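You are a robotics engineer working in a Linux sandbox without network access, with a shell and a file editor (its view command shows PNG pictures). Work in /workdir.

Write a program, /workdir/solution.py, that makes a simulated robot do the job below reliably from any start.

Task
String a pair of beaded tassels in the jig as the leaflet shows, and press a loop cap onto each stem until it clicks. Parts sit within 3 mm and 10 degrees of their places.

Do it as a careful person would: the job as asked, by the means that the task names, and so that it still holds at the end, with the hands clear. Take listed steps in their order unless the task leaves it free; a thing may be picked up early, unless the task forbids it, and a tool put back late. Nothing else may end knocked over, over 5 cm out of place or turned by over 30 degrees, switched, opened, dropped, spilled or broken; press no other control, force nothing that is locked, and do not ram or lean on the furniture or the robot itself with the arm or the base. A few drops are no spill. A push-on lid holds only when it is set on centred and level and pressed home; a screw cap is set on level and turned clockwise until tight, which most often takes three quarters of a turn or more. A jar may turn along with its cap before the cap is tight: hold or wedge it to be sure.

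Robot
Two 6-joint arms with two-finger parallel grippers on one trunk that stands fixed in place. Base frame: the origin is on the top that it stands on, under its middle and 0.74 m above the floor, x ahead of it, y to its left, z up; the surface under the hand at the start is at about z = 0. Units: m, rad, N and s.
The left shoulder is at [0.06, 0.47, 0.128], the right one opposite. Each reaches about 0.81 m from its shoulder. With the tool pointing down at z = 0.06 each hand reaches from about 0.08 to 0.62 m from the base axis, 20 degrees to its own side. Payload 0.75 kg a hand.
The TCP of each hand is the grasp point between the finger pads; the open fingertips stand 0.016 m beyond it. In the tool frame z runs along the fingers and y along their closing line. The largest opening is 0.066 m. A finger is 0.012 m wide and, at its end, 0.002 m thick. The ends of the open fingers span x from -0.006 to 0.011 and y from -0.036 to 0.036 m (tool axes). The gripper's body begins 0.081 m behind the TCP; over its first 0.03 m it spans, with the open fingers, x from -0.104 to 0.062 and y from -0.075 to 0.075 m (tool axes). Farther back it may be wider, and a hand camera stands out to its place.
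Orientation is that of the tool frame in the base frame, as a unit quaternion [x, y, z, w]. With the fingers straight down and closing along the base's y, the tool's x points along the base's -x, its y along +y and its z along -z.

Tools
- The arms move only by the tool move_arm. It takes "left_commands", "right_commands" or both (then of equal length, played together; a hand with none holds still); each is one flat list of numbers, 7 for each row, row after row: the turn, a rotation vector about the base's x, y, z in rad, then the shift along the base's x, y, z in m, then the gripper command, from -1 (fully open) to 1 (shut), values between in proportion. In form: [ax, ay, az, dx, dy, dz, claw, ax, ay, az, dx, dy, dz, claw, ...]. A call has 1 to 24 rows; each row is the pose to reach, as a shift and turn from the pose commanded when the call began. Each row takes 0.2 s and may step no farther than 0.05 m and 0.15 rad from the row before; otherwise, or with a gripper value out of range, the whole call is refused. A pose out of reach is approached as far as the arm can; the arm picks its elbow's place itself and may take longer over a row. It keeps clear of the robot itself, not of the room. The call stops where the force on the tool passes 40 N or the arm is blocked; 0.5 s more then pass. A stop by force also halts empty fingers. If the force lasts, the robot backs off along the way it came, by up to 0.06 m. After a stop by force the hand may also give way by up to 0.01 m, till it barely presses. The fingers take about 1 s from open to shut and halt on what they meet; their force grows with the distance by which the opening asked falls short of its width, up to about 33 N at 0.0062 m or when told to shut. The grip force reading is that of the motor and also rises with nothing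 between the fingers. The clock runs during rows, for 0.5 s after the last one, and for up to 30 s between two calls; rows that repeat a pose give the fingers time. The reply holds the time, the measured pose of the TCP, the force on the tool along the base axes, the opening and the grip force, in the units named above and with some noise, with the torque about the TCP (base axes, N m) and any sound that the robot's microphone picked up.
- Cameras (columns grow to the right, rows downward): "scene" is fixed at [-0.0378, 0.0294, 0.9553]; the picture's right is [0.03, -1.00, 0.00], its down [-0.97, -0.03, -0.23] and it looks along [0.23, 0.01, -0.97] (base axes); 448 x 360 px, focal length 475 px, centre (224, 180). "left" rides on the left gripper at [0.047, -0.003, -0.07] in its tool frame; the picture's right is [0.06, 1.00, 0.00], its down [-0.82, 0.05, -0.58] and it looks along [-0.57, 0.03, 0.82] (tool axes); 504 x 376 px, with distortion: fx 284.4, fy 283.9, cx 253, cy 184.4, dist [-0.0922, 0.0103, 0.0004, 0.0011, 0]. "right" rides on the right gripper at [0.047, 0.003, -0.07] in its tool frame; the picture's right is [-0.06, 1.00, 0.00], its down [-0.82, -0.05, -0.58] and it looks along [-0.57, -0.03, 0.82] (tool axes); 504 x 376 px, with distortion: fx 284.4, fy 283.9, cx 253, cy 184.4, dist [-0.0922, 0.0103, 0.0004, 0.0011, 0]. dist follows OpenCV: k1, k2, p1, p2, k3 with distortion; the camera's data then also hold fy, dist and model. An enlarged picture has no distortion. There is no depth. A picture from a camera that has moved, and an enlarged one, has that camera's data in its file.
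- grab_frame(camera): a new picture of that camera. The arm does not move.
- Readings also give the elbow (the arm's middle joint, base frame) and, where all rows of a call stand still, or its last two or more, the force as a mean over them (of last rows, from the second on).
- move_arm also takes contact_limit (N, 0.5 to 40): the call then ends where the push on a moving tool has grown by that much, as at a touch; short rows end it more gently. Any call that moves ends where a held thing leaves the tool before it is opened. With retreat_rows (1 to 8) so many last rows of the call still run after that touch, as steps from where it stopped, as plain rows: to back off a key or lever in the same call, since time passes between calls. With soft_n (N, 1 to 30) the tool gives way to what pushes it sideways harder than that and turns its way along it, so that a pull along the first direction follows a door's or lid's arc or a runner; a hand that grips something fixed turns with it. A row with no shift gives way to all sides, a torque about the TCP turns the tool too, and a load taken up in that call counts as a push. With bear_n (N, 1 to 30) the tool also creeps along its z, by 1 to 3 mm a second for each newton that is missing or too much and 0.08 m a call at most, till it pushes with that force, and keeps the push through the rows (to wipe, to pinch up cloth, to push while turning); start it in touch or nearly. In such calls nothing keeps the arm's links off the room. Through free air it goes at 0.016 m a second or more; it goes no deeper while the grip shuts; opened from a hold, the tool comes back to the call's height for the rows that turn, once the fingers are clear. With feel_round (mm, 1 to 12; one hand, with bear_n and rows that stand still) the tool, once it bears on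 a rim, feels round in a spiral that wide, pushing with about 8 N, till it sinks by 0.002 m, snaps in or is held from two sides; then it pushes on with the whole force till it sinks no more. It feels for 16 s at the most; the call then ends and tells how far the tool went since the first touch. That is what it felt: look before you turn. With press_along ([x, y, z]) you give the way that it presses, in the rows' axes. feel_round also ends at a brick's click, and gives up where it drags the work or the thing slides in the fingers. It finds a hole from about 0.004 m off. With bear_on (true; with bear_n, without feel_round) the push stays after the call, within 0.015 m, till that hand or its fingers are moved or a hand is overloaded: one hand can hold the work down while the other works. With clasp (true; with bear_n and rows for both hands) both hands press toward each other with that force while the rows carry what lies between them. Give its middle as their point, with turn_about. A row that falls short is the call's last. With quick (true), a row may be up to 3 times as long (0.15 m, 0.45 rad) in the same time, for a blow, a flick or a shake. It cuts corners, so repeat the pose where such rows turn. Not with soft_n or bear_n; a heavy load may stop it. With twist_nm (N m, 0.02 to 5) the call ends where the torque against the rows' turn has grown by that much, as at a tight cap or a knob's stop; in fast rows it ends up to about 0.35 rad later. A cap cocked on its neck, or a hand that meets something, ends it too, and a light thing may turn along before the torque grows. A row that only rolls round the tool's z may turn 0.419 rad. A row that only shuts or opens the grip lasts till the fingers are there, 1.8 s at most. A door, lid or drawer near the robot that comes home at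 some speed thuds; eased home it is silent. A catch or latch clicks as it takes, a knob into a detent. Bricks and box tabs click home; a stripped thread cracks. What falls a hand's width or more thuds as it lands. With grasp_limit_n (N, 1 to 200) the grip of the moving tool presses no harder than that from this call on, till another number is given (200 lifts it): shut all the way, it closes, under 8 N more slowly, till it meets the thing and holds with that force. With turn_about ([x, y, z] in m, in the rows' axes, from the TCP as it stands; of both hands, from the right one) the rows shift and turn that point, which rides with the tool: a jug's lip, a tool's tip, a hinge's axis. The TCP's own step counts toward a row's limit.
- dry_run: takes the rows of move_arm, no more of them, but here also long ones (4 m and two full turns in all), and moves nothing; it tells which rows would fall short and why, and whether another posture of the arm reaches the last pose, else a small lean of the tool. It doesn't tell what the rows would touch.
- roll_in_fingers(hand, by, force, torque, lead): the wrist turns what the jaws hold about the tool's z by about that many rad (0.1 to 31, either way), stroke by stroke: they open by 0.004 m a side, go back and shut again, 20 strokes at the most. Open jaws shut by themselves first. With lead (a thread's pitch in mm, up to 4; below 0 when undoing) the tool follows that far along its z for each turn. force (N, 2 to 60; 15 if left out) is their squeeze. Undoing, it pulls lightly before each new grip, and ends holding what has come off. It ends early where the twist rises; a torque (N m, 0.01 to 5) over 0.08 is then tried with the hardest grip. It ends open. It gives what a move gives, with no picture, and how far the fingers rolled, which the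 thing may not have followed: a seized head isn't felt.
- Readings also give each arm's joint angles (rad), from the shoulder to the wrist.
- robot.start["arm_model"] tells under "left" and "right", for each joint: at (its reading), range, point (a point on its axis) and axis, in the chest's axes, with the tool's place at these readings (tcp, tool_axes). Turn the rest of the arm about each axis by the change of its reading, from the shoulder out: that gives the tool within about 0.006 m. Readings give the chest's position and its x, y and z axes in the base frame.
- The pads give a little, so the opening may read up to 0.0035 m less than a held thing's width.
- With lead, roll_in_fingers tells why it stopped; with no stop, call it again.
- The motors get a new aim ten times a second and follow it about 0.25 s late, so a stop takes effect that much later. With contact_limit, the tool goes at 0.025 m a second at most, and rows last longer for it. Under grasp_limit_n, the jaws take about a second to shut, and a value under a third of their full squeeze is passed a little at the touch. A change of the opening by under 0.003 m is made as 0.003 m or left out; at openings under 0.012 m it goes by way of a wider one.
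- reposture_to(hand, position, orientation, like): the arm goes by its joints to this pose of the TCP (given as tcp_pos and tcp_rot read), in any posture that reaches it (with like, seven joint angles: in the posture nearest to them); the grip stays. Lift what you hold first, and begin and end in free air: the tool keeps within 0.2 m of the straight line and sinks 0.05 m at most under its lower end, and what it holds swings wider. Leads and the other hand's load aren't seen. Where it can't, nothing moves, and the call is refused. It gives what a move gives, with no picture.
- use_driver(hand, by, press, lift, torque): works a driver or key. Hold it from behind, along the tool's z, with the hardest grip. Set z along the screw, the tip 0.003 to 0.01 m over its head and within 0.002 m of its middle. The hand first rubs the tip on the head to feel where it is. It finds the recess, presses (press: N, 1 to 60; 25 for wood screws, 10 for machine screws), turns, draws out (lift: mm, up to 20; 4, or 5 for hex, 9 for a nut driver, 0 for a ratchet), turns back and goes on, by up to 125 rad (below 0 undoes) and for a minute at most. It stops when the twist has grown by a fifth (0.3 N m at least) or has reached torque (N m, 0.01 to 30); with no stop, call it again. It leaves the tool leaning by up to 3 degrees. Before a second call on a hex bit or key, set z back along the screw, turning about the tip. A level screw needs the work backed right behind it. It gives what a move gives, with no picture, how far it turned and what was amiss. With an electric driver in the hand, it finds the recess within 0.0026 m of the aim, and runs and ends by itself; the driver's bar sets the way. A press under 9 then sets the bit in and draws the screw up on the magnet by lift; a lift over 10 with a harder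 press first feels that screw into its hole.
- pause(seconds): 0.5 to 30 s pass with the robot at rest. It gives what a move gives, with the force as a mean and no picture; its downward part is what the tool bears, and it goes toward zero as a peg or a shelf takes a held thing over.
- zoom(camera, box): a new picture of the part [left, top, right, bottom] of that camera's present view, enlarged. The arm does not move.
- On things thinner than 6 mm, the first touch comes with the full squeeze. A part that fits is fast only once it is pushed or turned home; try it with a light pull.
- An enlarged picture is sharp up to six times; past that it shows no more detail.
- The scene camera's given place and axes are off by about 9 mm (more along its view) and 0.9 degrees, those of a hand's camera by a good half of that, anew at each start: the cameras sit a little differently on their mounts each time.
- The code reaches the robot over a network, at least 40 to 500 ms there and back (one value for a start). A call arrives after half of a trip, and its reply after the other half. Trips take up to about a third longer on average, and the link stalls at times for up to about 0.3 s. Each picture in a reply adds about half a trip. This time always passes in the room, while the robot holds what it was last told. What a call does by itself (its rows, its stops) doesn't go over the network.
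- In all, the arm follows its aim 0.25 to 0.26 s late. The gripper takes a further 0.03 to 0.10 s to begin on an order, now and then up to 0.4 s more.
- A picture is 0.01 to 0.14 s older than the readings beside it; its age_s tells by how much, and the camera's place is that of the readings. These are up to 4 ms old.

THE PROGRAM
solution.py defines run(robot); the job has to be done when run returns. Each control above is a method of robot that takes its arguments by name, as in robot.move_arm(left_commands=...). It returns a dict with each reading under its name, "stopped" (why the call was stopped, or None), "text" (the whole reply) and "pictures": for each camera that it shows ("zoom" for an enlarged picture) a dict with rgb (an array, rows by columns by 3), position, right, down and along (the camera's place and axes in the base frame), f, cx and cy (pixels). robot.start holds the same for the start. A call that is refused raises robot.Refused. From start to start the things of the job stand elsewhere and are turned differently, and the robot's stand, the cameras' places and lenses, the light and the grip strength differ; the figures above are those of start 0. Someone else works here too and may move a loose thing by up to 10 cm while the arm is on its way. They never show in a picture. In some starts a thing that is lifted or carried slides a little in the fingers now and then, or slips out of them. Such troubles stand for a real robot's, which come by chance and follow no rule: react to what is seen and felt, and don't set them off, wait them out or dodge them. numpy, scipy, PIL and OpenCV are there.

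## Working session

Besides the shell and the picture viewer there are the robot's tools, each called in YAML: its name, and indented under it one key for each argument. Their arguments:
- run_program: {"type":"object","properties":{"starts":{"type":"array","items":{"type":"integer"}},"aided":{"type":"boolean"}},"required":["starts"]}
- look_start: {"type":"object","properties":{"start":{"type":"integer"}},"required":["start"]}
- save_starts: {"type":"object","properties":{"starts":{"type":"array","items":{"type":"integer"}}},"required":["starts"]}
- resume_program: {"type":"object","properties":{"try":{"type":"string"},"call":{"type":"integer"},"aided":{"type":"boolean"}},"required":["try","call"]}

Start 0 reads:
clock: 0.0
left_tcp_pos: [0.3609, 0.2096, 0.2277]
left_tcp_rot: [0.002, 1.0, 0.005, -0.006]
left_contact_force: [0.3, 0.5, 0.5]
left_wrist_torque: [0.03, 0.01, -0.02]
left_opening: 0.0659
left_finger_force: 0.1
left_joint angles: [0.714, 0.141, 0.0, 1.395, 0.0, 1.621, 0.709]
left_elbow: [0.1359, 0.4039, 0.4171]
right_tcp_pos: [0.3325, -0.1171, 0.2269]
right_tcp_rot: [-0.002, 1.0, -0.007, -0.005]
right_contact_force: [-0.3, 0.0, -0.2]
right_wrist_torque: [0.0, 0.0, 0.02]
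right_opening: 0.0659
right_finger_force: 0.0
right_joint angles: [0.913, 0.321, 0.0, 1.141, 0.0, 1.696, 0.909]
right_elbow: [0.152, -0.35, 0.394]
chest position: [-0.0001, 0.0, 0.1282]
chest axes: [[1.0, 0.0, 0.0], [0.0, 1.0, 0.0], [0.0, 0.0, 1.0]]
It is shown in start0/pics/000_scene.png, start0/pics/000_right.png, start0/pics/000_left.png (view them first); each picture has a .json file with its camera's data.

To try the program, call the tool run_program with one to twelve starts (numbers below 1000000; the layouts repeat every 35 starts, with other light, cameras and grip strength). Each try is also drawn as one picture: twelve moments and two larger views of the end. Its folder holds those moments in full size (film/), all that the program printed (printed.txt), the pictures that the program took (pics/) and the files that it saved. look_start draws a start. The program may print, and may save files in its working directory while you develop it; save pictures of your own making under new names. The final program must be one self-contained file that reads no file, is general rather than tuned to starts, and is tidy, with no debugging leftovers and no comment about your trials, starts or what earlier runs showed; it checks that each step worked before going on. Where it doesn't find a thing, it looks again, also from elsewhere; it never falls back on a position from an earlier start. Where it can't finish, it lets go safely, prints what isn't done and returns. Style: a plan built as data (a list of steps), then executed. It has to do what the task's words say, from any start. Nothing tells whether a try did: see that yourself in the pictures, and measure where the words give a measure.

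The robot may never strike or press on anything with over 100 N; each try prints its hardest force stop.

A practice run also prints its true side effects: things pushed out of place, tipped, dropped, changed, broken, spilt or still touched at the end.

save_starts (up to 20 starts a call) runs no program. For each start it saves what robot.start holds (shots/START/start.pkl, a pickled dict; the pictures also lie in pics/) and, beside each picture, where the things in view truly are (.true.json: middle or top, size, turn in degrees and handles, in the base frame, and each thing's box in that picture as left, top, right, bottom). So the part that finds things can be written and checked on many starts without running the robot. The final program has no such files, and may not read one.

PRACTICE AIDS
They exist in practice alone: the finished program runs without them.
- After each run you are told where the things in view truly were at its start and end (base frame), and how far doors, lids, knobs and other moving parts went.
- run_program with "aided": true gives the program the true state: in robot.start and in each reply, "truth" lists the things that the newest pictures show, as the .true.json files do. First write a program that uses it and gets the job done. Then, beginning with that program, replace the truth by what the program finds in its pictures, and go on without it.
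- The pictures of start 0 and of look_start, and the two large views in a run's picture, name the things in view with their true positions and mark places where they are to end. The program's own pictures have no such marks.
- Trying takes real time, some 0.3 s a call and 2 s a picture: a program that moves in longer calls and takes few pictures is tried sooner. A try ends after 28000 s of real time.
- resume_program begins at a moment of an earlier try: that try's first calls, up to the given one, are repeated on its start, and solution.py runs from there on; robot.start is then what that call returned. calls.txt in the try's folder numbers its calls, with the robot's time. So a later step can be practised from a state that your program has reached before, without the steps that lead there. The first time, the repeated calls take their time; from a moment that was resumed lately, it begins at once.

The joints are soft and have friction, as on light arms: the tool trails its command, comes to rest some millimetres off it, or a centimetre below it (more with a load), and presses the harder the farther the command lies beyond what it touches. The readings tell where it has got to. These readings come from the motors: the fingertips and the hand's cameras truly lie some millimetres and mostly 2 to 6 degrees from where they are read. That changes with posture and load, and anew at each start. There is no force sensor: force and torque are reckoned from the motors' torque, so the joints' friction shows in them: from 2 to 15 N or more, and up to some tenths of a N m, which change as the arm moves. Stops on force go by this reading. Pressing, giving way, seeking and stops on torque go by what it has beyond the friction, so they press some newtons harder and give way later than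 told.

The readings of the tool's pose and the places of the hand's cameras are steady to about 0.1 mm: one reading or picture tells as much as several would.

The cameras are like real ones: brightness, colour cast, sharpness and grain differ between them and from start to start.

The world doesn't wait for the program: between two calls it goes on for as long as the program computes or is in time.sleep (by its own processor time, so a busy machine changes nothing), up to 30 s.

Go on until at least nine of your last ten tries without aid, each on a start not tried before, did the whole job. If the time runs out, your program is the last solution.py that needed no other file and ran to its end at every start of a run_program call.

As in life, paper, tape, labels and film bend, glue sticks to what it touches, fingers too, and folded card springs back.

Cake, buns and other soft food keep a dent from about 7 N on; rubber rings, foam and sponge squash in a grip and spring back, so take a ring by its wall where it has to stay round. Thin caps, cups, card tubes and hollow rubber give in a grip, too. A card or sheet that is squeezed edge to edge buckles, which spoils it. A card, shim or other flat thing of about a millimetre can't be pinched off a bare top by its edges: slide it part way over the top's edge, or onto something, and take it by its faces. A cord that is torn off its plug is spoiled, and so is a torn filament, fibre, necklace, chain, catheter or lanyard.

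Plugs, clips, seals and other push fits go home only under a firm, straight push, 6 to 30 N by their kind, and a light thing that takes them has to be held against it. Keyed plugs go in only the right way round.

```bash
cd /workdir; ls -laR . | head -50; cat start0/pics/*.json; nproc; free -g; python3 -c "import cv2, numpy, scipy; print(cv2.__version__, numpy.__version__, scipy.__version__)"
```

```text
.:
total 16
drwxr-xr-x  4 agent agent 4096 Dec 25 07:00 .
drwxr-xr-x 22 root  root  4096 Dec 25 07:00 ..
drwxr-xr-x  2 agent agent 4096 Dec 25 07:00 pics
drwxr-xr-x  3 agent agent 4096 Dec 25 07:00 start0

./pics:
total 8
drwxr-xr-x 2 agent agent 4096 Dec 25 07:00 .
drwxr-xr-x 4 agent agent 4096 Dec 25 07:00 ..

./start0:
total 12
drwxr-xr-x 3 agent agent 4096 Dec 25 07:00 .
drwxr-xr-x 4 agent agent 4096 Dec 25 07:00 ..
drwxr-xr-x 2 agent agent 4096 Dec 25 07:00 pics

./start0/pics:
total 728
drwxr-xr-x 2 agent agent   4096 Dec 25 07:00 .
drwxr-xr-x 3 agent agent   4096 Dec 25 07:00 ..
-rw-r--r-- 1 agent agent    276 Jan  1  1970 000_left.json
-rw-r--r-- 1 agent agent 250022 Jan  1  1970 000_left.png
-rw-r--r-- 1 agent agent    278 Jan  1  1970 000_right.json
-rw-r--r-- 1 agent agent 221637 Jan  1  1970 000_right.png
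-rw-r--r-- 1 agent agent    199 Jan  1  1970 000_scene.json
-rw-r--r-- 1 agent agent 244700 Jan  1  1970 000_scene.png
{"position": [0.3148, 0.2055, 0.2984], "right": [-0.0549, 0.9984, 0.0116], "down": [0.8231, 0.0386, 0.5666], "along": [0.5652, 0.0407, -0.8239], "f": 284.4, "cx": 253.0, "cy": 184.4, "fy": 283.9, "dist": [-0.0922, 0.0103, 0.0004, 0.0011, 0], "model": "radial", "age_s": 0.021}{"position": [0.2854, -0.1137, 0.2976], "right": [0.0566, 0.9983, -0.0131], "down": [0.8224, -0.0391, 0.5676], "along": [0.5661, -0.0428, -0.8232], "f": 284.4, "cx": 253.0, "cy": 184.4, "fy": 283.9, "dist": [-0.0922, 0.0103, 0.0004, 0.0011, 0], "model": "radial", "age_s": 0.05}{"position": [-0.0378, 0.0294, 0.9553], "right": [0.0324, -0.9995, 0.0], "down": [-0.9732, -0.0315, -0.2276], "along": [0.2275, 0.0074, -0.9738], "f": 475.1, "cx": 224.0, "cy": 180.0, "age_s": 0.064}2
               total        used        free      shared  buff/cache   available
Mem:               3           0           3           0           0           3
Swap:              0           0           0
4.12.0 2.3.5 1.16.1
```

View /workdir/start0/pics/000_scene.png

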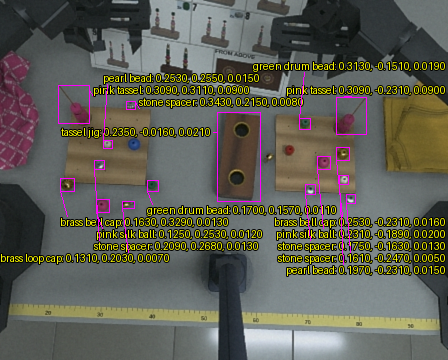

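View /workdir/start0/pics/000_right.png

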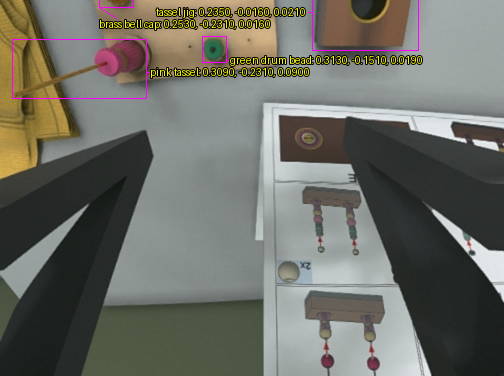

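View /workdir/start0/pics/000_left.png

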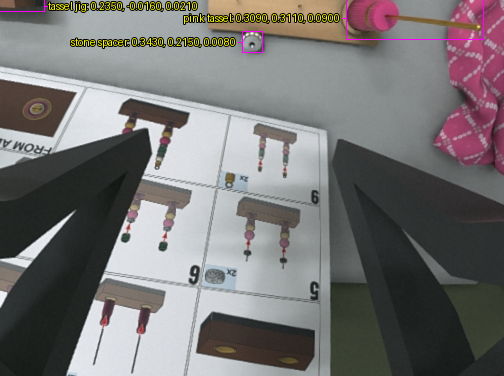

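save_starts:
  starts: [0,1,2,3,4,5,6,7,8,9,10,11,12,13,14,15,16,17,18,19]

```text
shots/0: start.pkl, pics/000_scene.true.json, pics/000_right.true.json, pics/000_left.true.json
shots/1: start.pkl, pics/000_scene.true.json, pics/000_right.true.json, pics/000_left.true.json
shots/2: start.pkl, pics/000_scene.true.json, pics/000_right.true.json, pics/000_left.true.json
shots/3: start.pkl, pics/000_scene.true.json, pics/000_right.true.json, pics/000_left.true.json
shots/4: start.pkl, pics/000_scene.true.json, pics/000_right.true.json, pics/000_left.true.json
shots/5: start.pkl, pics/000_scene.true.json, pics/000_right.true.json, pics/000_left.true.json
shots/6: start.pkl, pics/000_scene.true.json, pics/000_right.true.json, pics/000_left.true.json
shots/7: start.pkl, pics/000_scene.true.json, pics/000_right.true.json, pics/000_left.true.json
shots/8: start.pkl, pics/000_scene.true.json, pics/000_right.true.json, pics/000_left.true.json
shots/9: start.pkl, pics/000_scene.true.json, pics/000_right.true.json, pics/000_left.true.json
shots/10: start.pkl, pics/000_scene.true.json, pics/000_right.true.json, pics/000_left.true.json
shots/11: start.pkl, pics/000_scene.true.json, pics/000_right.true.json, pics/000_left.true.json
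shots/12: start.pkl, pics/000_scene.true.json, pics/000_right.true.json, pics/000_left.true.json
shots/13: start.pkl, pics/000_scene.true.json, pics/000_right.true.json, pics/000_left.true.json
shots/14: start.pkl, pics/000_scene.true.json, pics/000_right.true.json, pics/000_left.true.json
shots/15: start.pkl, pics/000_scene.true.json, pics/000_right.true.json, pics/000_left.true.json
shots/16: start.pkl, pics/000_scene.true.json, pics/000_right.true.json, pics/000_left.true.json
shots/17: start.pkl, pics/000_scene.true.json, pics/000_right.true.json, pics/000_left.true.json
shots/18: start.pkl, pics/000_scene.true.json, pics/000_right.true.json, pics/000_left.true.json
shots/19: start.pkl, pics/000_scene.true.json, pics/000_right.true.json, pics/000_left.true.json
```

look_start:
  start: 1

```text
clock: 0.0
left_tcp_pos: [0.3061, 0.1758, 0.2519]
left_tcp_rot: [0.002, 1.0, 0.005, -0.005]
left_contact_force: [-1.2, 0.6, -0.6]
left_wrist_torque: [-0.03, 0.02, 0.0]
left_opening: 0.066
left_finger_force: 0.2
left_joint angles: [0.873, 0.096, 0.0, 1.372, 0.0, 1.689, 0.869]
left_elbow: [0.1169, 0.4019, 0.421]
right_tcp_pos: [0.2853, -0.0464, 0.2553]
right_tcp_rot: [-0.002, 1.0, -0.007, -0.004]
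right_contact_force: [-0.9, -1.2, -1.5]
right_wrist_torque: [-0.03, 0.03, 0.03]
right_opening: 0.066
right_finger_force: 0.0
right_joint angles: [1.082, 0.508, 0.0, 0.744, 0.002, 1.906, 1.079]
right_elbow: [0.153, -0.295, 0.3612]
chest position: [0.0001, -0.0001, 0.1278]
chest axes: [[1.0, 0.0, 0.0], [0.0, 1.0, 0.0], [0.0, 0.0, 1.0]]
pictures: runs/002_start1/pics/000_scene.png, runs/002_start1/pics/000_right.png, runs/002_start1/pics/000_left.png
```

```bash
cd /workdir; ls -R shots/0 runs; cat shots/0/pics/000_scene.true.json; echo; cat shots/0/pics/000_left.true.json; python3 -c "
import pickle
d=pickle.load(open('shots/0/start.pkl','rb'))
for k,v in d.items():
    if k!='pictures': print(k, v)
for k,v in d['pictures'].items(): print(k, {a:(b if a!='rgb' else b.shape) for a,b in v.items()})
"
```

```text
runs:
002_start1

runs/002_start1:
pics

runs/002_start1/pics:
000_left.json
000_left.png
000_right.json
000_right.png
000_scene.json
000_scene.png

shots/0:
pics
start.pkl

shots/0/pics:
000_left.json
000_left.png
000_left.true.json
000_right.json
000_right.png
000_right.true.json
000_scene.json
000_scene.png
000_scene.true.json
{"time_s": 0.0, "things": [{"name": "tassel jig", "centre": [0.235, -0.016, 0.021], "size": [0.17, 0.07, 0.042], "yaw": -4.0, "tilt": 0, "foot_top_z": [0.0, 0.042], "box": [217, 112, 260, 201]}, {"name": "pink tassel", "centre": [0.309, 0.311, 0.09], "size": [0.026, 0.026, 0.164], "yaw": 90.0, "tilt": 0, "foot_top_z": [0.008, 0.172], "box": [58, 85, 89, 123]}, {"name": "brass bell cap", "centre": [0.163, 0.329, 0.013], "size": [0.025, 0.025, 0.016], "yaw": 24.0, "tilt": 32, "foot_top_z": [-0.002, 0.028], "box": [60, 178, 74, 191]}, {"name": "pink silk ball", "centre": [0.125, 0.253, 0.012], "size": [0.026, 0.026, 0.023], "yaw": -116.0, "tilt":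 180, "foot_top_z": [0.0, 0.023], "box": [96, 199, 109, 212]}, {"name": "stone spacer", "centre": [0.209, 0.268, 0.013], "size": [0.018, 0.018, 0.009], "yaw": -146.0, "tilt": 0, "foot_top_z": [0.008, 0.017], "box": [94, 160, 104, 169]}, {"name": "green drum bead", "centre": [0.17, 0.157, 0.011], "size": [0.02, 0.02, 0.022], "yaw": 159.0, "tilt": 0, "foot_top_z": [0.0, 0.022], "box": [147, 180, 158, 191]}, {"name": "stone spacer", "centre": [0.343, 0.215, 0.008], "size": [0.018, 0.018, 0.009], "yaw": -29.0, "tilt": 35, "foot_top_z": [-0.002, 0.019], "box": [126, 101, 135, 109]}, {"name": "pearl bead", "centre": [0.253, 0.255, 0.015], "size": [0.017, 0.017, 0.014], "yaw": 90.0, "tilt": 0, "foot_top_z": [0.008, 0.022], "box": [103, 140, 112, 148]}, {"name": "pink tassel", "centre": [0.309, -0.231, 0.09], "size": [0.026, 0.026, 0.164], "yaw": 90.0, "tilt": 0, "foot_top_z": [0.008, 0.172], "box": [336, 97, 366, 134]}, {"name": "brass bell cap", "centre": [0.253, -0.231, 0.016], "size": [0.025, 0.025, 0.016], "yaw": 90.0, "tilt": 0, "foot_top_z": [0.008, 0.024], "box": [336, 147, 349, 160]}, {"name": "pink silk ball", "centre": [0.231, -0.189, 0.02], "size": [0.026, 0.026, 0.023], "yaw": 3.0, "tilt": 0, "foot_top_z": [0.008, 0.031], "box": [317, 156, 330, 169]}, {"name": "stone spacer", "centre": [0.175, -0.163, 0.013], "size": [0.018, 0.018, 0.009], "yaw": -82.0, "tilt": 0, "foot_top_z": [0.008, 0.017], "box": [305, 184, 315, 194]}, {"name": "green drum bead", "centre": [0.313, -0.151, 0.019], "size": [0.02, 0.02, 0.022], "yaw": 27.0, "tilt": 0, "foot_top_z": [0.008, 0.03], "box": [299, 118, 310, 129]}, {"name": "stone spacer", "centre": [0.161, -0.247, 0.005], "size": [0.018, 0.018, 0.009], "yaw": 127.0, "tilt": 0, "foot_top_z": [0.0, 0.009], "box": [346, 194, 355, 203]}, {"name":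 "pearl bead", "centre": [0.197, -0.231, 0.015], "size": [0.017, 0.017, 0.014], "yaw": 90.0, "tilt": 0, "foot_top_z": [0.008, 0.022], "box": [339, 175, 348, 184]}, {"name": "brass loop cap", "centre": [0.131, 0.203, 0.007], "size": [0.013, 0.013, 0.024], "yaw": 16.0, "tilt": 90, "foot_top_z": [-0.002, 0.015], "box": [122, 201, 134, 208]}]}
{"time_s": 0.0, "things": [{"name": "tassel jig", "centre": [0.235, -0.016, 0.021], "size": [0.17, 0.07, 0.042], "yaw": -4.0, "tilt": 0, "foot_top_z": [0.0, 0.042], "box": [-6, -13, 44, 11]}, {"name": "pink tassel", "centre": [0.309, 0.311, 0.09], "size": [0.026, 0.026, 0.164], "yaw": 90.0, "tilt": 0, "foot_top_z": [0.008, 0.172], "box": [346, -3, 483, 39]}, {"name": "brass bell cap", "centre": [0.163, 0.329, 0.013], "size": [0.025, 0.025, 0.016], "yaw": 24.0, "tilt": 32, "foot_top_z": [-0.002, 0.028]}, {"name": "pink silk ball", "centre": [0.125, 0.253, 0.012], "size": [0.026, 0.026, 0.023], "yaw": -116.0, "tilt": 180, "foot_top_z": [0.0, 0.023]}, {"name": "stone spacer", "centre": [0.209, 0.268, 0.013], "size": [0.018, 0.018, 0.009], "yaw": -146.0, "tilt": 0, "foot_top_z": [0.008, 0.017]}, {"name": "green drum bead", "centre": [0.17, 0.157, 0.011], "size": [0.02, 0.02, 0.022], "yaw": 159.0, "tilt": 0, "foot_top_z": [0.0, 0.022]}, {"name": "stone spacer", "centre": [0.343, 0.215, 0.008], "size": [0.018, 0.018, 0.009], "yaw": -29.0, "tilt": 35, "foot_top_z": [-0.002, 0.019], "box": [242, 31, 262, 52]}, {"name": "pearl bead", "centre": [0.253, 0.255, 0.015], "size": [0.017, 0.017, 0.014], "yaw": 90.0, "tilt": 0, "foot_top_z": [0.008, 0.022]}, {"name": "pink tassel", "centre": [0.309, -0.231, 0.09], "size": [0.026, 0.026, 0.164], "yaw": 90.0, "tilt": 0, "foot_top_z": [0.008, 0.172]}, {"name": "brass bell cap", "centre": [0.253, -0.231, 0.016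], "size": [0.025, 0.025, 0.016], "yaw": 90.0, "tilt": 0, "foot_top_z": [0.008, 0.024]}, {"name": "pink silk ball", "centre": [0.231, -0.189, 0.02], "size": [0.026, 0.026, 0.023], "yaw": 3.0, "tilt": 0, "foot_top_z": [0.008, 0.031]}, {"name": "stone spacer", "centre": [0.175, -0.163, 0.013], "size": [0.018, 0.018, 0.009], "yaw": -82.0, "tilt": 0, "foot_top_z": [0.008, 0.017]}, {"name": "green drum bead", "centre": [0.313, -0.151, 0.019], "size": [0.02, 0.02, 0.022], "yaw": 27.0, "tilt": 0, "foot_top_z": [0.008, 0.03]}, {"name": "stone spacer", "centre": [0.161, -0.247, 0.005], "size": [0.018, 0.018, 0.009], "yaw": 127.0, "tilt": 0, "foot_top_z": [0.0, 0.009]}, {"name": "pearl bead", "centre": [0.197, -0.231, 0.015], "size": [0.017, 0.017, 0.014], "yaw": 90.0, "tilt": 0, "foot_top_z": [0.008, 0.022]}, {"name": "brass loop cap", "centre": [0.131, 0.203, 0.007], "size": [0.013, 0.013, 0.024], "yaw": 16.0, "tilt": 90, "foot_top_z": [-0.002, 0.015]}]}stopped None
text clock: 0.0
left_tcp_pos: [0.3609, 0.2096, 0.2277]
left_tcp_rot: [0.002, 1.0, 0.005, -0.006]
left_contact_force: [0.3, 0.5, 0.5]
left_wrist_torque: [0.03, 0.01, -0.02]
left_opening: 0.0659
left_finger_force: 0.1
left_joint angles: [0.714, 0.141, 0.0, 1.395, 0.0, 1.621, 0.709]
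left_elbow: [0.1359, 0.4039, 0.4171]
right_tcp_pos: [0.3325, -0.1171, 0.2269]
right_tcp_rot: [-0.002, 1.0, -0.007, -0.005]
right_contact_force: [-0.3, 0.0, -0.2]
right_wrist_torque: [0.0, 0.0, 0.02]
right_opening: 0.0659
right_finger_force: 0.0
right_joint angles: [0.913, 0.321, 0.0, 1.141, 0.0, 1.696, 0.909]
right_elbow: [0.152, -0.35, 0.394]
chest position: [-0.0001, 0.0, 0.1282]
chest axes: [[1.0, 0.0, 0.0], [0.0, 1.0, 0.0], [0.0, 0.0, 1.0]]
clock 0.0
left_tcp_pos [0.3609, 0.2096, 0.2277]
left_tcp_rot [0.002, 1.0, 0.005, -0.006]
left_contact_force [0.3, 0.5, 0.5]
left_wrist_torque [0.03, 0.01, -0.02]
left_opening 0.0659
left_finger_force 0.1
left_joint angles [0.714, 0.141, 0.0, 1.395, 0.0, 1.621, 0.709]
left_elbow [0.1359, 0.4039, 0.4171]
right_tcp_pos [0.3325, -0.1171, 0.2269]
right_tcp_rot [-0.002, 1.0, -0.007, -0.005]
right_contact_force [-0.3, 0.0, -0.2]
right_wrist_torque [0.0, 0.0, 0.02]
right_opening 0.0659
right_finger_force 0.0
right_joint angles [0.913, 0.321, 0.0, 1.141, 0.0, 1.696, 0.909]
right_elbow [0.152, -0.35, 0.394]
chest position [-0.0001, 0.0, 0.1282]
chest axes [[1.0, 0.0, 0.0], [0.0, 1.0, 0.0], [0.0, 0.0, 1.0]]
arm_model {'left': {'at': [0.71349, 0.1412, 0.0, 1.39434, 0.00017, 1.62211, 0.70878], 'range': [[-3.05433, 3.05433], [-1.81514, 1.22173], [0.0, 0.0], [0.03491, 3.10669], [-3.05433, 3.05433], [-1.8326, 2.19911], [-3.05433, 3.05433]], 'point': [[0.06, 0.47, -0.048], [0.06, 0.47, 0.0], [0.06, 0.47, 0.0], [0.1365, 0.4038, 0.2887], [0.2876, 0.273, 0.2957], [0.3632, 0.2076, 0.2992], [0.3619, 0.2087, 0.1945]], 'axis': [[0.0, 0.0, -1.0], [0.6545, 0.7561, 0.0], [0.0, 0.0, 0.0], [0.6545, 0.7561, 0.0], [-0.7556, 0.6541, -0.0352], [0.6545, 0.7561, -0.0002], [0.0123, -0.0103, 0.9999]], 'slides': [False, False, False, False, False, False, False], 'tcp':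 [0.3608, 0.2096, 0.0995], 'tool_axes': [[-0.9999, 0.0039, 0.0115], [0.004, 0.9999, 0.0103], [-0.0115, 0.0103, -0.9999]]}, 'right': {'at': [0.91333, 0.32114, 0.0, 1.14092, 0.00052, 1.69698, 0.90879], 'range': [[-3.05433, 3.05433], [-1.81514, 1.22173], [0.0, 0.0], [0.03491, 3.10669], [-3.05433, 3.05433], [-1.8326, 2.19911], [-3.05433, 3.05433]], 'point': [[0.06, -0.47, -0.048], [0.06, -0.47, 0.0], [0.06, -0.47, 0.0], [0.1524, -0.3503, 0.2659], [0.2739, -0.193, 0.2876], [0.3347, -0.1143, 0.2985], [0.3335, -0.1157, 0.1937]], 'axis': [[0.0, 0.0, 1.0], [-0.7915, 0.6111, 0.0], [0.0, 0.0, 0.0], [-0.7915, 0.6111, 0.0], [0.6075, 0.7868, 0.1085], [-0.7916, 0.6111, 0.0005], [-0.011, -0.0134, -0.9998]], 'slides': [False, False, False, False, False, False, False], 'tcp': [0.3325, -0.117, 0.0988], 'tool_axes': [[-0.9999, -0.0037, 0.0103], [-0.0038, 0.9999, -0.0134], [-0.0102, -0.0134, -0.9999]]}}
scene {'position': array([-0.0378,  0.0294,  0.9553]), 'right': array([ 0.0324, -0.9995,  0.    ]), 'down': array([-0.9732, -0.0315, -0.2276]), 'along': array([ 0.2275,  0.0074, -0.9738]), 'f': 475.1, 'cx': 224.0, 'cy': 180.0, 'age_s': 0.064, 'rgb': (360, 448, 3)}
right {'position': array([ 0.2854, -0.1137,  0.2976]), 'right': array([ 0.0566,  0.9983, -0.0131]), 'down': array([ 0.8224, -0.0391,  0.5676]), 'along': array([ 0.5661, -0.0428, -0.8232]), 'f': 284.4, 'cx': 253.0, 'cy': 184.4, 'fy': 283.9, 'dist': array([-0.0922,  0.0103,  0.0004,  0.0011,  0.    ]), 'model': 'radial', 'age_s': 0.05, 'rgb': (376, 504, 3)}
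left {'position': array([0.3148, 0.2055, 0.2984]), 'right': array([-0.0549,  0.9984,  0.0116]), 'down': array([0.8231, 0.0386, 0.5666]), 'along': array([ 0.5652,  0.0407, -0.8239]), 'f': 284.4, 'cx': 253.0, 'cy': 184.4, 'fy': 283.9, 'dist': array([-0.0922,  0.0103,  0.0004,  0.0011,  0.    ]), 'model': 'radial', 'age_s': 0.021, 'rgb': (376, 504, 3)}
```

View /workdir/runs/002_start1/pics/000_scene.png

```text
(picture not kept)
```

```bash
cd /workdir; mkdir -p tmp; cat > mont.py <<'E'
import sys, cv2, numpy as np
def mont(files, out, cols=4, scale=1.0, labels=None):
    ims=[cv2.imread(f) if isinstance(f,str) else f for f in files]
    h=max(i.shape[0] for i in ims); w=max(i.shape[1] for i in ims)
    rows=(len(ims)+cols-1)//cols
    M=np.zeros((rows*h,cols*w,3),np.uint8)
    for k,i in enumerate(ims):
        r,c=divmod(k,cols); M[r*h:r*h+i.shape[0],c*w:c*w+i.shape[1]]=i
        if labels: cv2.putText(M,str(labels[k]),(c*w+4,r*h+18),0,0.55,(0,255,255),1,cv2.LINE_AA)
    if scale!=1: M=cv2.resize(M,None,fx=scale,fy=scale,interpolation=cv2.INTER_AREA if scale<1 else cv2.INTER_CUBIC)
    cv2.imwrite(out,M)
if __name__=='__main__':
    mont(sys.argv[4:],sys.argv[1],int(sys.argv[2]),float(sys.argv[3]),[f.split('/')[-1][:-4] for f in sys.argv[4:]])
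E
python3 -c "
from mont import mont
mont([f'shots/{i}/pics/000_scene.png' for i in range(12)],'tmp/m.png',4,labels=list(range(12)))
import pickle,json
for i in range(20):
    d=pickle.load(open(f'shots/{i}/start.pkl','rb'))
    s=d['pictures']['scene']
    t=json.load(open(f'shots/{i}/pics/000_scene.true.json'))['things']
    print(i,s['position'],s['along'],s['f'],s['rgb'].shape,d['pictures']['left']['f'],d['pictures']['left']['rgb'].shape,d['left_tcp_pos'],d['right_tcp_pos'],d['chest position'])
    print('    ',[ (x['centre'],x['yaw']) for x in t if x['name'] in('tassel jig','pink tassel') or 'tassel' in x['name']], sorted(set(x['name'] for x in t)))
"
```

```text
0 [-0.0378  0.0294  0.9553] [ 0.2275  0.0074 -0.9738] 475.1 (360, 448, 3) 284.4 (376, 504, 3) [0.3609, 0.2096, 0.2277] [0.3325, -0.1171, 0.2269] [-0.0001, 0.0, 0.1282]
     [([0.235, -0.016, 0.021], -4.0), ([0.309, 0.311, 0.09], 90.0), ([0.309, -0.231, 0.09], 90.0)] ['brass bell cap', 'brass loop cap', 'green drum bead', 'pearl bead', 'pink silk ball', 'pink tassel', 'stone spacer', 'tassel jig']
1 [-0.2406 -0.6273  0.3866] [ 0.554   0.775  -0.3039] 486.2 (360, 448, 3) 284.4 (376, 504, 3) [0.3061, 0.1758, 0.2519] [0.2853, -0.0464, 0.2553] [0.0001, -0.0001, 0.1278]
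     [([0.235, 0.021, 0.021], 56.0), ([0.309, 0.311, 0.09], 90.0), ([0.309, -0.231, 0.09], 90.0)] ['blue silk ball', 'brass bell cap', 'brass loop cap', 'green drum bead', 'pearl bead', 'pink silk ball', 'pink tassel', 'stone spacer', 'tassel jig']
2 [-0.2799  0.5915  0.4011] [ 0.5938 -0.7357 -0.3259] 431.1 (360, 448, 3) 284.4 (376, 504, 3) [0.3292, 0.1259, 0.227] [0.3643, -0.2028, 0.2274] [-0.0, -0.0, 0.1282]
     [([0.247, -0.012, 0.021], -180.0), ([0.359, 0.261, 0.09], 90.0), ([0.359, -0.281, 0.09], 90.0)] ['brass bell cap', 'brass loop cap', 'green drum bead', 'pearl bead', 'pink silk ball', 'pink tassel', 'stone spacer', 'tassel jig']
3 [-0.4105 -0.5198  0.5035] [ 0.7468  0.5219 -0.4123] 494.5 (360, 448, 3) 284.4 (376, 504, 3) [0.3231, 0.1417, 0.2271] [0.2713, -0.0995, 0.2745] [0.0002, -0.0001, 0.128]
     [([0.23, -0.002, 0.021], 164.0), ([0.309, 0.211, 0.09], 90.0), ([0.309, -0.331, 0.09], 90.0)] ['brass bell cap', 'brass loop cap', 'green drum bead', 'pearl bead', 'pink silk ball', 'pink tassel', 'stone spacer', 'tassel jig']
4 [-0.2634 -0.5308  0.4026] [ 0.6069  0.7304 -0.3133] 494.5 (360, 448, 3) 284.4 (376, 504, 3) [0.3076, 0.3599, 0.3288] [0.289, 0.0002, 0.2262] [-0.0001, -0.0002, 0.128]
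     [([0.248, 0.149, 0.021], 166.0), ([0.309, 0.361, 0.09], 90.0), ([0.309, -0.181, 0.09], 90.0)] ['brass bell cap', 'brass loop cap', 'green drum bead', 'pearl bead', 'pink silk ball', 'pink tassel', 'stone spacer', 'tassel jig']
5 [-0.285   0.5266  0.4871] [ 0.5881 -0.6591 -0.4687] 421.2 (360, 448, 3) 284.4 (376, 504, 3) [0.3379, 0.1006, 0.2268] [0.2696, -0.1031, 0.2807] [-0.0, 0.0001, 0.128]
     [([0.21, -0.02, 0.021], 176.0), ([0.309, 0.261, 0.09], 90.0), ([0.31, -0.284, 0.09], 90.0)] ['brass bell cap', 'brass loop cap', 'green drum bead', 'pearl bead', 'pink silk ball', 'pink tassel', 'stone spacer', 'tassel jig']
6 [-0.3927 -0.4798  0.4831] [ 0.715   0.5761 -0.3961] 494.5 (360, 448, 3) 284.4 (376, 504, 3) [0.3318, 0.2532, 0.2731] [0.3412, -0.0878, 0.2267] [0.0001, -0.0001, 0.128]
     [([0.266, 0.025, 0.021], -163.0), ([0.309, 0.311, 0.09], 90.0), ([0.309, -0.231, 0.09], 90.0)] ['brass bell cap', 'brass loop cap', 'green drum bead', 'pearl bead', 'pink silk ball', 'pink tassel', 'stone spacer', 'tassel jig']
7 [-0.2657  0.5888  0.4468] [ 0.5905 -0.7074 -0.3884] 474.4 (360, 448, 3) 284.4 (376, 504, 3) [0.3284, 0.1277, 0.2273] [0.3313, -0.1207, 0.2271] [0.0001, -0.0001, 0.1281]
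     [([0.185, 0.005, 0.021], 114.0), ([0.309, 0.261, 0.09], 90.0), ([0.309, -0.281, 0.09], 90.0)] ['brass bell cap', 'brass loop cap', 'green drum bead', 'pearl bead', 'pink silk ball', 'pink tassel', 'stone spacer', 'tassel jig']
8 [-0.3632  0.5706  0.4858] [ 0.6582 -0.6171 -0.4312] 427.2 (360, 448, 3) 284.4 (376, 504, 3) [0.3786, 0.3132, 0.228] [0.3497, -0.0483, 0.2268] [-0.0, 0.0001, 0.1281]
     [([0.215, 0.082, 0.021], -169.0), ([0.309, 0.311, 0.09], 90.0), ([0.309, -0.231, 0.09], 90.0)] ['brass bell cap', 'brass loop cap', 'green drum bead', 'pearl bead', 'pink silk ball', 'pink tassel', 'stone spacer', 'tassel jig']
9 [-0.2822 -0.4751  0.3302] [ 0.7001  0.6789 -0.2211] 494.5 (360, 448, 3) 284.4 (376, 504, 3) [0.2712, 0.228, 0.318] [0.288, -0.0238, 0.2259] [0.0, -0.0001, 0.1279]
     [([0.326, 0.074, 0.021], -23.0), ([0.359, 0.361, 0.09], 90.0), ([0.359, -0.168, 0.09], 95.0)] ['brass bell cap', 'brass loop cap', 'green drum bead', 'pearl bead', 'pink silk ball', 'pink tassel', 'stone spacer', 'tassel jig']
10 [-0.3599  0.6351  0.3253] [ 0.6581 -0.7179 -0.227 ] 460.8 (360, 448, 3) 284.4 (376, 504, 3) [0.3121, 0.1646, 0.2277] [0.2817, -0.0602, 0.2676] [-0.0001, -0.0001, 0.1279]
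     [([0.275, -0.002, 0.021], 175.0), ([0.309, 0.311, 0.09], 90.0), ([0.309, -0.231, 0.09], 90.0)] ['brass bell cap', 'brass loop cap', 'green drum bead', 'pearl bead', 'pink silk ball', 'pink tassel', 'stone spacer', 'tassel jig']
11 [-0.379   0.523   0.3608] [ 0.7071 -0.6598 -0.2543] 451.6 (360, 448, 3) 284.4 (376, 504, 3) [0.3177, 0.153, 0.2606] [0.3215, -0.1446, 0.254] [-0.0001, 0.0, 0.1279]
     [([0.188, -0.025, 0.021], 131.0), ([0.309, 0.261, 0.09], 90.0), ([0.309, -0.281, 0.09], 90.0)] ['brass bell cap', 'brass loop cap', 'green drum bead', 'pearl bead', 'pink silk ball', 'pink tassel', 'stone spacer', 'tassel jig']
12 [-0.3248 -0.5379  0.4795] [ 0.6985  0.592  -0.4021] 494.5 (360, 448, 3) 284.4 (376, 504, 3) [0.3357, 0.1061, 0.2265] [0.3019, -0.1831, 0.2785] [-0.0, -0.0, 0.1279]
     [([0.299, 0.013, 0.021], -143.0), ([0.359, 0.261, 0.09], 90.0), ([0.359, -0.281, 0.09], 90.0)] ['brass bell cap', 'brass loop cap', 'green drum bead', 'pearl bead', 'pink silk ball', 'pink tassel', 'stone spacer', 'tassel jig']
13 [-0.2766  0.5325  0.4931] [ 0.6545 -0.6246 -0.426 ] 494.5 (360, 448, 3) 284.4 (376, 504, 3) [0.3329, 0.1167, 0.2541] [0.3181, -0.1521, 0.2273] [0.0002, -0.0001, 0.128]
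     [([0.248, -0.012, 0.021], 133.0), ([0.359, 0.261, 0.09], 90.0), ([0.359, -0.281, 0.09], 90.0)] ['brass bell cap', 'brass loop cap', 'green drum bead', 'pearl bead', 'pink silk ball', 'pink tassel', 'stone spacer', 'tassel jig']
14 [-0.2319  0.5437  0.3929] [ 0.6098 -0.7228 -0.3252] 462.8 (360, 448, 3) 284.4 (376, 504, 3) [0.3483, 0.0557, 0.2259] [0.2724, -0.2255, 0.316] [-0.0, 0.0001, 0.1279]
     [([0.253, -0.076, 0.021], -86.0), ([0.359, 0.211, 0.09], 90.0), ([0.359, -0.331, 0.09], 90.0)] ['brass bell cap', 'brass loop cap', 'green drum bead', 'pearl bead', 'pink silk ball', 'pink tassel', 'stone spacer', 'tassel jig']
15 [-0.009   0.7864  0.4519] [ 0.4048 -0.8034 -0.4367] 482.3 (360, 448, 3) 284.4 (376, 504, 3) [0.2801, 0.3114, 0.3045] [0.3954, -0.4694, 0.2033] [0.0001, -0.0, 0.1281]
     [([0.249, 0.102, 0.021], 38.0), ([0.359, 0.361, 0.09], 90.0), ([0.36, -0.183, 0.09], 90.0)] ['brass bell cap', 'brass loop cap', 'green drum bead', 'pearl bead', 'pink silk ball', 'pink tassel', 'stone spacer', 'tassel jig']
16 [-0.3768 -0.5135  0.4252] [ 0.697   0.6405 -0.3223] 393.5 (360, 448, 3) 284.4 (376, 504, 3) [0.3274, 0.1313, 0.2274] [0.3255, -0.1351, 0.2275] [0.0001, 0.0001, 0.128]
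     [([0.321, -0.06, 0.021], 179.0), ([0.359, 0.261, 0.09], 90.0), ([0.359, -0.281, 0.09], 90.0)] ['blue silk ball', 'brass bell cap', 'brass loop cap', 'green drum bead', 'pearl bead', 'pink silk ball', 'pink tassel', 'stone spacer', 'tassel jig']
17 [0.1993 0.7788 0.3252] [ 0.0534 -0.9701 -0.2368] 474.1 (360, 448, 3) 284.4 (376, 504, 3) [0.3188, 0.1516, 0.2765] [0.3202, -0.147, 0.2276] [0.0001, -0.0002, 0.1278]
     [([0.206, -0.021, 0.021], 33.0), ([0.309, 0.261, 0.09], 90.0), ([0.309, -0.281, 0.09], 90.0)] ['brass bell cap', 'brass loop cap', 'green drum bead', 'pearl bead', 'pink silk ball', 'pink tassel', 'stone spacer', 'tassel jig']
18 [-0.3846  0.5972  0.3967] [ 0.6906 -0.645  -0.3272] 422.2 (360, 448, 3) 284.4 (376, 504, 3) [0.3036, 0.3452, 0.3165] [0.2892, -0.0084, 0.2289] [0.0001, -0.0003, 0.1279]
     [([0.192, 0.069, 0.021], 29.0), ([0.309, 0.361, 0.09], 90.0), ([0.309, -0.181, 0.09], 90.0)] ['brass bell cap', 'brass loop cap', 'green drum bead', 'pearl bead', 'pink silk ball', 'pink tassel', 'stone spacer', 'tassel jig']
19 [-0.2564 -0.5626  0.3036] [ 0.6488  0.7344 -0.1993] 492.8 (360, 448, 3) 284.4 (376, 504, 3) [0.3621, 0.2082, 0.2272] [0.2766, -0.0816, 0.2728] [0.0001, 0.0001, 0.128]
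     [([0.272, 0.024, 0.021], 65.0), ([0.309, 0.311, 0.09], 90.0), ([0.309, -0.231, 0.09], 90.0)] ['brass bell cap', 'brass loop cap', 'green drum bead', 'pearl bead', 'pink silk ball', 'pink tassel', 'stone spacer', 'tassel jig']
```

View /workdir/tmp/m.png

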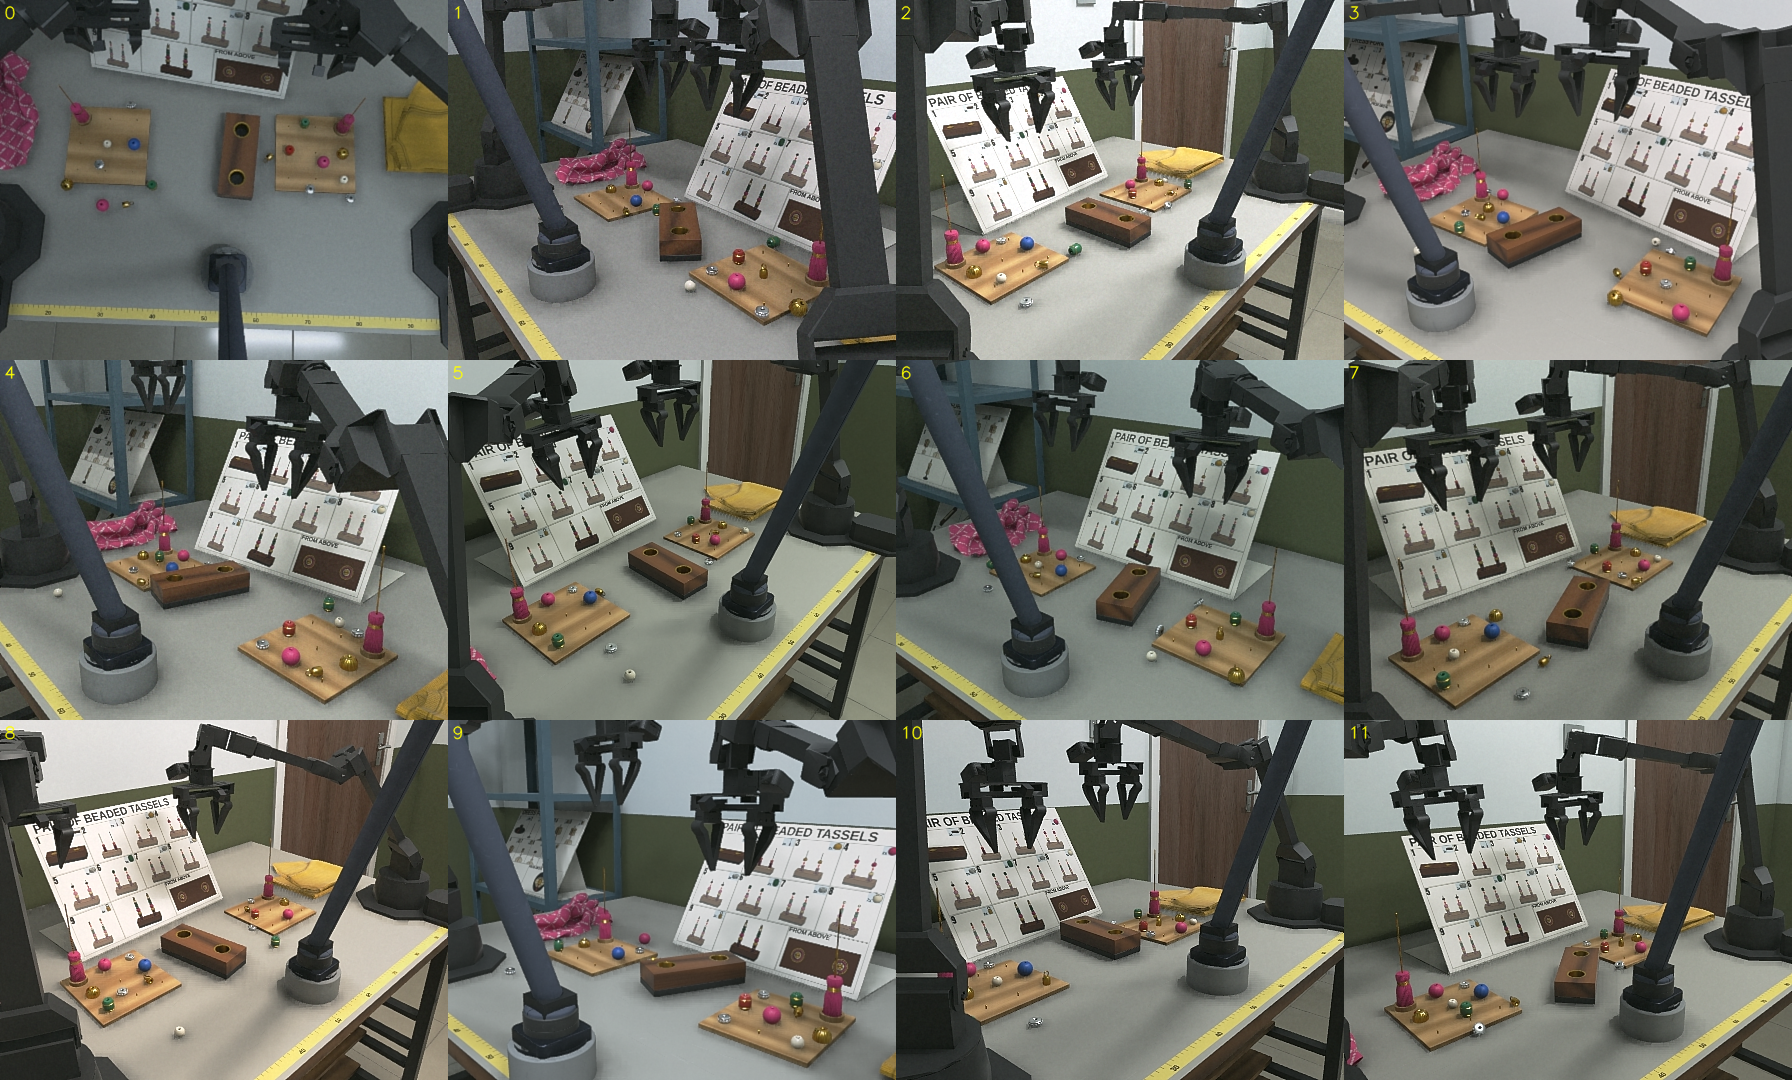

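save_starts:
  starts: [20,21,22,23,24,25,26,27,28,29,30,31,32,33,34]

```text
shots/20: start.pkl, pics/000_scene.true.json, pics/000_right.true.json, pics/000_left.true.json
shots/21: start.pkl, pics/000_scene.true.json, pics/000_right.true.json, pics/000_left.true.json
shots/22: start.pkl, pics/000_scene.true.json, pics/000_right.true.json, pics/000_left.true.json
shots/23: start.pkl, pics/000_scene.true.json, pics/000_right.true.json, pics/000_left.true.json
shots/24: start.pkl, pics/000_scene.true.json, pics/000_right.true.json, pics/000_left.true.json
shots/25: start.pkl, pics/000_scene.true.json, pics/000_right.true.json, pics/000_left.true.json
shots/26: start.pkl, pics/000_scene.true.json, pics/000_right.true.json, pics/000_left.true.json
shots/27: start.pkl, pics/000_scene.true.json, pics/000_right.true.json, pics/000_left.true.json
shots/28: start.pkl, pics/000_scene.true.json, pics/000_right.true.json, pics/000_left.true.json
shots/29: start.pkl, pics/000_scene.true.json, pics/000_right.true.json, pics/000_left.true.json
shots/30: start.pkl, pics/000_scene.true.json, pics/000_right.true.json, pics/000_left.true.json
shots/31: start.pkl, pics/000_scene.true.json, pics/000_right.true.json, pics/000_left.true.json
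shots/32: start.pkl, pics/000_scene.true.json, pics/000_right.true.json, pics/000_left.true.json
shots/33: start.pkl, pics/000_scene.true.json, pics/000_right.true.json, pics/000_left.true.json
shots/34: start.pkl, pics/000_scene.true.json, pics/000_right.true.json, pics/000_left.true.json
```

```bash
cd /workdir; cat > solution.py <<'E'
import numpy as np, pickle
def run(robot):
    print([m for m in dir(robot) if not m.startswith('_')])
    print({k:v for k,v in robot.start.items() if k not in('pictures','text','arm_model')})
    r=robot.zoom(camera='scene',box=[20,70,230,240])
    print(r['text']); print({k:v for k,v in r['pictures']['zoom'].items() if k!='rgb'}, r['pictures']['zoom']['rgb'].shape)
    r=robot.move_arm(left_commands=[0,0,0,0,0.04,0.02,-1,0,0,0,0,0.08,0.04,-1,0,0,0,0,0.12,0.06,-1,0,0,0,0,0.16,0.08,-1,0,0,0,0,0.2,0.08,-1],right_commands=[0,0,0,0,-0.04,0.02,-1,0,0,0,0,-0.08,0.04,-1,0,0,0,0,-0.12,0.06,-1,0,0,0,0,-0.16,0.08,-1,0,0,0,0,-0.2,0.08,-1])
    print(r['text']); print(r['pictures'].keys())
    r=robot.grab_frame(camera='scene')
    print(r['text'])
    for box in ([20,70,230,240],[30,80,130,160],[110,70,210,150],[40,140,140,220],[120,130,220,210],[50,170,150,250]):
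        r=robot.zoom(camera='scene',box=box)
E
```

```text
(no output)
```

run_program:
  starts: [8]
  aided: true

```text
start 8: the program ran to its end; ended at 3 s after 9 calls; force stops 0; side effects: none; picture: runs/004_start8/film.png
truly, at the start (base frame, m): tassel jig middle [0.215, 0.082, 0.021], turned -169.0 degrees; pink tassel middle [0.309, 0.311, 0.09], turned 90.0 degrees; brass bell cap middle [0.253, 0.311, 0.016], turned 90.0 degrees; pink silk ball middle [0.309, 0.255, 0.02], turned 90.0 degrees; stone spacer middle [0.219, 0.271, 0.013], turned 176.0 degrees; green drum bead middle [0.197, 0.311, 0.019], turned 90.0 degrees; stone spacer middle [0.309, 0.199, 0.013], turned 90.0 degrees; pearl bead middle [0.072, 0.256, 0.007], turned -140.0 degrees; pink tassel middle [0.309, -0.231, 0.09], turned 90.0 degrees; brass bell cap middle [0.253, -0.231, 0.016], turned 90.0 degrees; pink silk ball middle [0.197, -0.175, 0.02], turned 90.0 degrees; stone spacer middle [0.229, -0.083, 0.005], turned -9.0 degrees; green drum bead middle [0.143, -0.065, 0.011], turned 162.0 degrees; stone spacer middle [0.319, -0.175, 0.013], turned -54.0 degrees; brass loop cap middle [0.219, 0.217, 0.015], turned 3.0 degrees; brass loop cap middle [0.286, -0.129, 0.015], turned 159.0 degrees
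truly, at the end (base frame, m): tassel jig middle [0.215, 0.082, 0.021], turned -169.0 degrees; pink tassel middle [0.309, 0.311, 0.09], turned 90.0 degrees; brass bell cap middle [0.253, 0.311, 0.016], turned 90.0 degrees; pink silk ball middle [0.309, 0.255, 0.02], turned 90.0 degrees; stone spacer middle [0.219, 0.271, 0.013], turned 176.0 degrees; green drum bead middle [0.197, 0.311, 0.019], turned 90.0 degrees; stone spacer middle [0.309, 0.199, 0.013], turned 90.0 degrees; pearl bead middle [0.072, 0.256, 0.007], turned -140.0 degrees; pink tassel middle [0.309, -0.231, 0.09], turned 90.0 degrees; brass bell cap middle [0.253, -0.231, 0.016], turned 90.0 degrees; pink silk ball middle [0.197, -0.175, 0.02], turned 90.0 degrees; stone spacer middle [0.229, -0.083, 0.005], turned -9.0 degrees; green drum bead middle [0.143, -0.065, 0.011], turned 162.0 degrees; stone spacer middle [0.319, -0.175, 0.013], turned -54.0 degrees; brass loop cap middle [0.219, 0.217, 0.015], turned 3.0 degrees; brass loop cap middle [0.286, -0.129, 0.015], turned 159.0 degrees
.017]}, {'name': 'pearl bead', 'centre': [0.072, 0.256, 0.007], 'size': [0.017, 0.017, 0.014], 'yaw': -140.0, 'tilt': 0, 'foot_top_z': [0.0, 0.014]}, {'name': 'pink tassel', 'centre': [0.309, -0.231, 0.09], 'size': [0.026, 0.026, 0.164], 'yaw': 90.0, 'tilt': 0, 'foot_top_z': [0.008, 0.172]}, {'name': 'brass bell cap', 'centre': [0.253, -0.231, 0.016], 'size': [0.025, 0.025, 0.016], 'yaw': 90.0, 'tilt': 0, 'foot_top_z': [0.008, 0.024]}, {'name': 'pink silk ball', 'centre': [0.197, -0.175, 0.02], 'size': [0.026, 0.026, 0.023], 'yaw': 90.0, 'tilt': 0, 'foot_top_z': [0.008, 0.031]}, {'name': 'stone spacer', 'centre': [0.229, -0.083, 0.005], 'size': [0.018, 0.018, 0.009], 'yaw': -9.0, 'tilt': 0, 'foot_top_z': [0.0, 0.009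]}, {'name': 'green drum bead', 'centre': [0.143, -0.065, 0.011], 'size': [0.02, 0.02, 0.022], 'yaw': 162.0, 'tilt': 180, 'foot_top_z': [0.0, 0.022]}, {'name': 'stone spacer', 'centre': [0.319, -0.175, 0.013], 'size': [0.018, 0.018, 0.009], 'yaw': -54.0, 'tilt': 0, 'foot_top_z': [0.008, 0.017]}, {'name': 'brass loop cap', 'centre': [0.219, 0.217, 0.015], 'size': [0.013, 0.013, 0.024], 'yaw': 3.0, 'tilt': 90, 'foot_top_z': [0.008, 0.021]}, {'name': 'brass loop cap', 'centre': [0.286, -0.129, 0.015], 'size': [0.013, 0.013, 0.024], 'yaw': 159.0, 'tilt': 90, 'foot_top_z': [0.008, 0.021]}]}
2.12 times; it has an f, cx and cy of its own
{'position': array([-0.3632,  0.5706,  0.4858]), 'right': array([-0.684 , -0.7295,  0.    ]), 'down': array([-0.3145,  0.2949, -0.9023]), 'along': array([ 0.6582, -0.6171, -0.4312]), 'f': 904.7, 'cx': 433.6, 'cy': 232.9, 'age_s': 0.026} (360, 448, 3)
clock: 1.8
left_tcp_pos: [0.3774, 0.5127, 0.3062]
left_tcp_rot: [-0.001, 1.0, 0.0, -0.007]
left_contact_force: [-5.6, -0.6, -7.3]
left_wrist_torque: [0.09, -0.27, 0.07]
left_opening: 0.0659
left_finger_force: 0.1
left_joint angles: [-0.133, -0.089, 0.0, 1.412, -0.003, 1.834, -0.133]
left_elbow: [0.0918, 0.474, 0.4317]
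right_tcp_pos: [0.3506, -0.2476, 0.309]
right_tcp_rot: [-0.002, 1.0, -0.004, -0.004]
right_contact_force: [9.3, 5.8, 6.9]
right_wrist_torque: [-0.21, 0.17, 0.0]
right_opening: 0.0659
right_finger_force: 0.0
right_joint angles: [0.654, 0.072, 0.0, 1.21, -0.002, 1.873, 0.651]
right_elbow: [0.1239, -0.421, 0.4229]
left joints allow a turn about the tool's z of: [2.793, -3.142]
right joints allow a turn about the tool's z of: [2.269, -3.665]
chest position: [-0.0, 0.0001, 0.1281]
chest axes: [[1.0, 0.0, 0.0], [0.0, 1.0, 0.0], [0.0, 0.0, 1.0]]
dict_keys([])
taken
```

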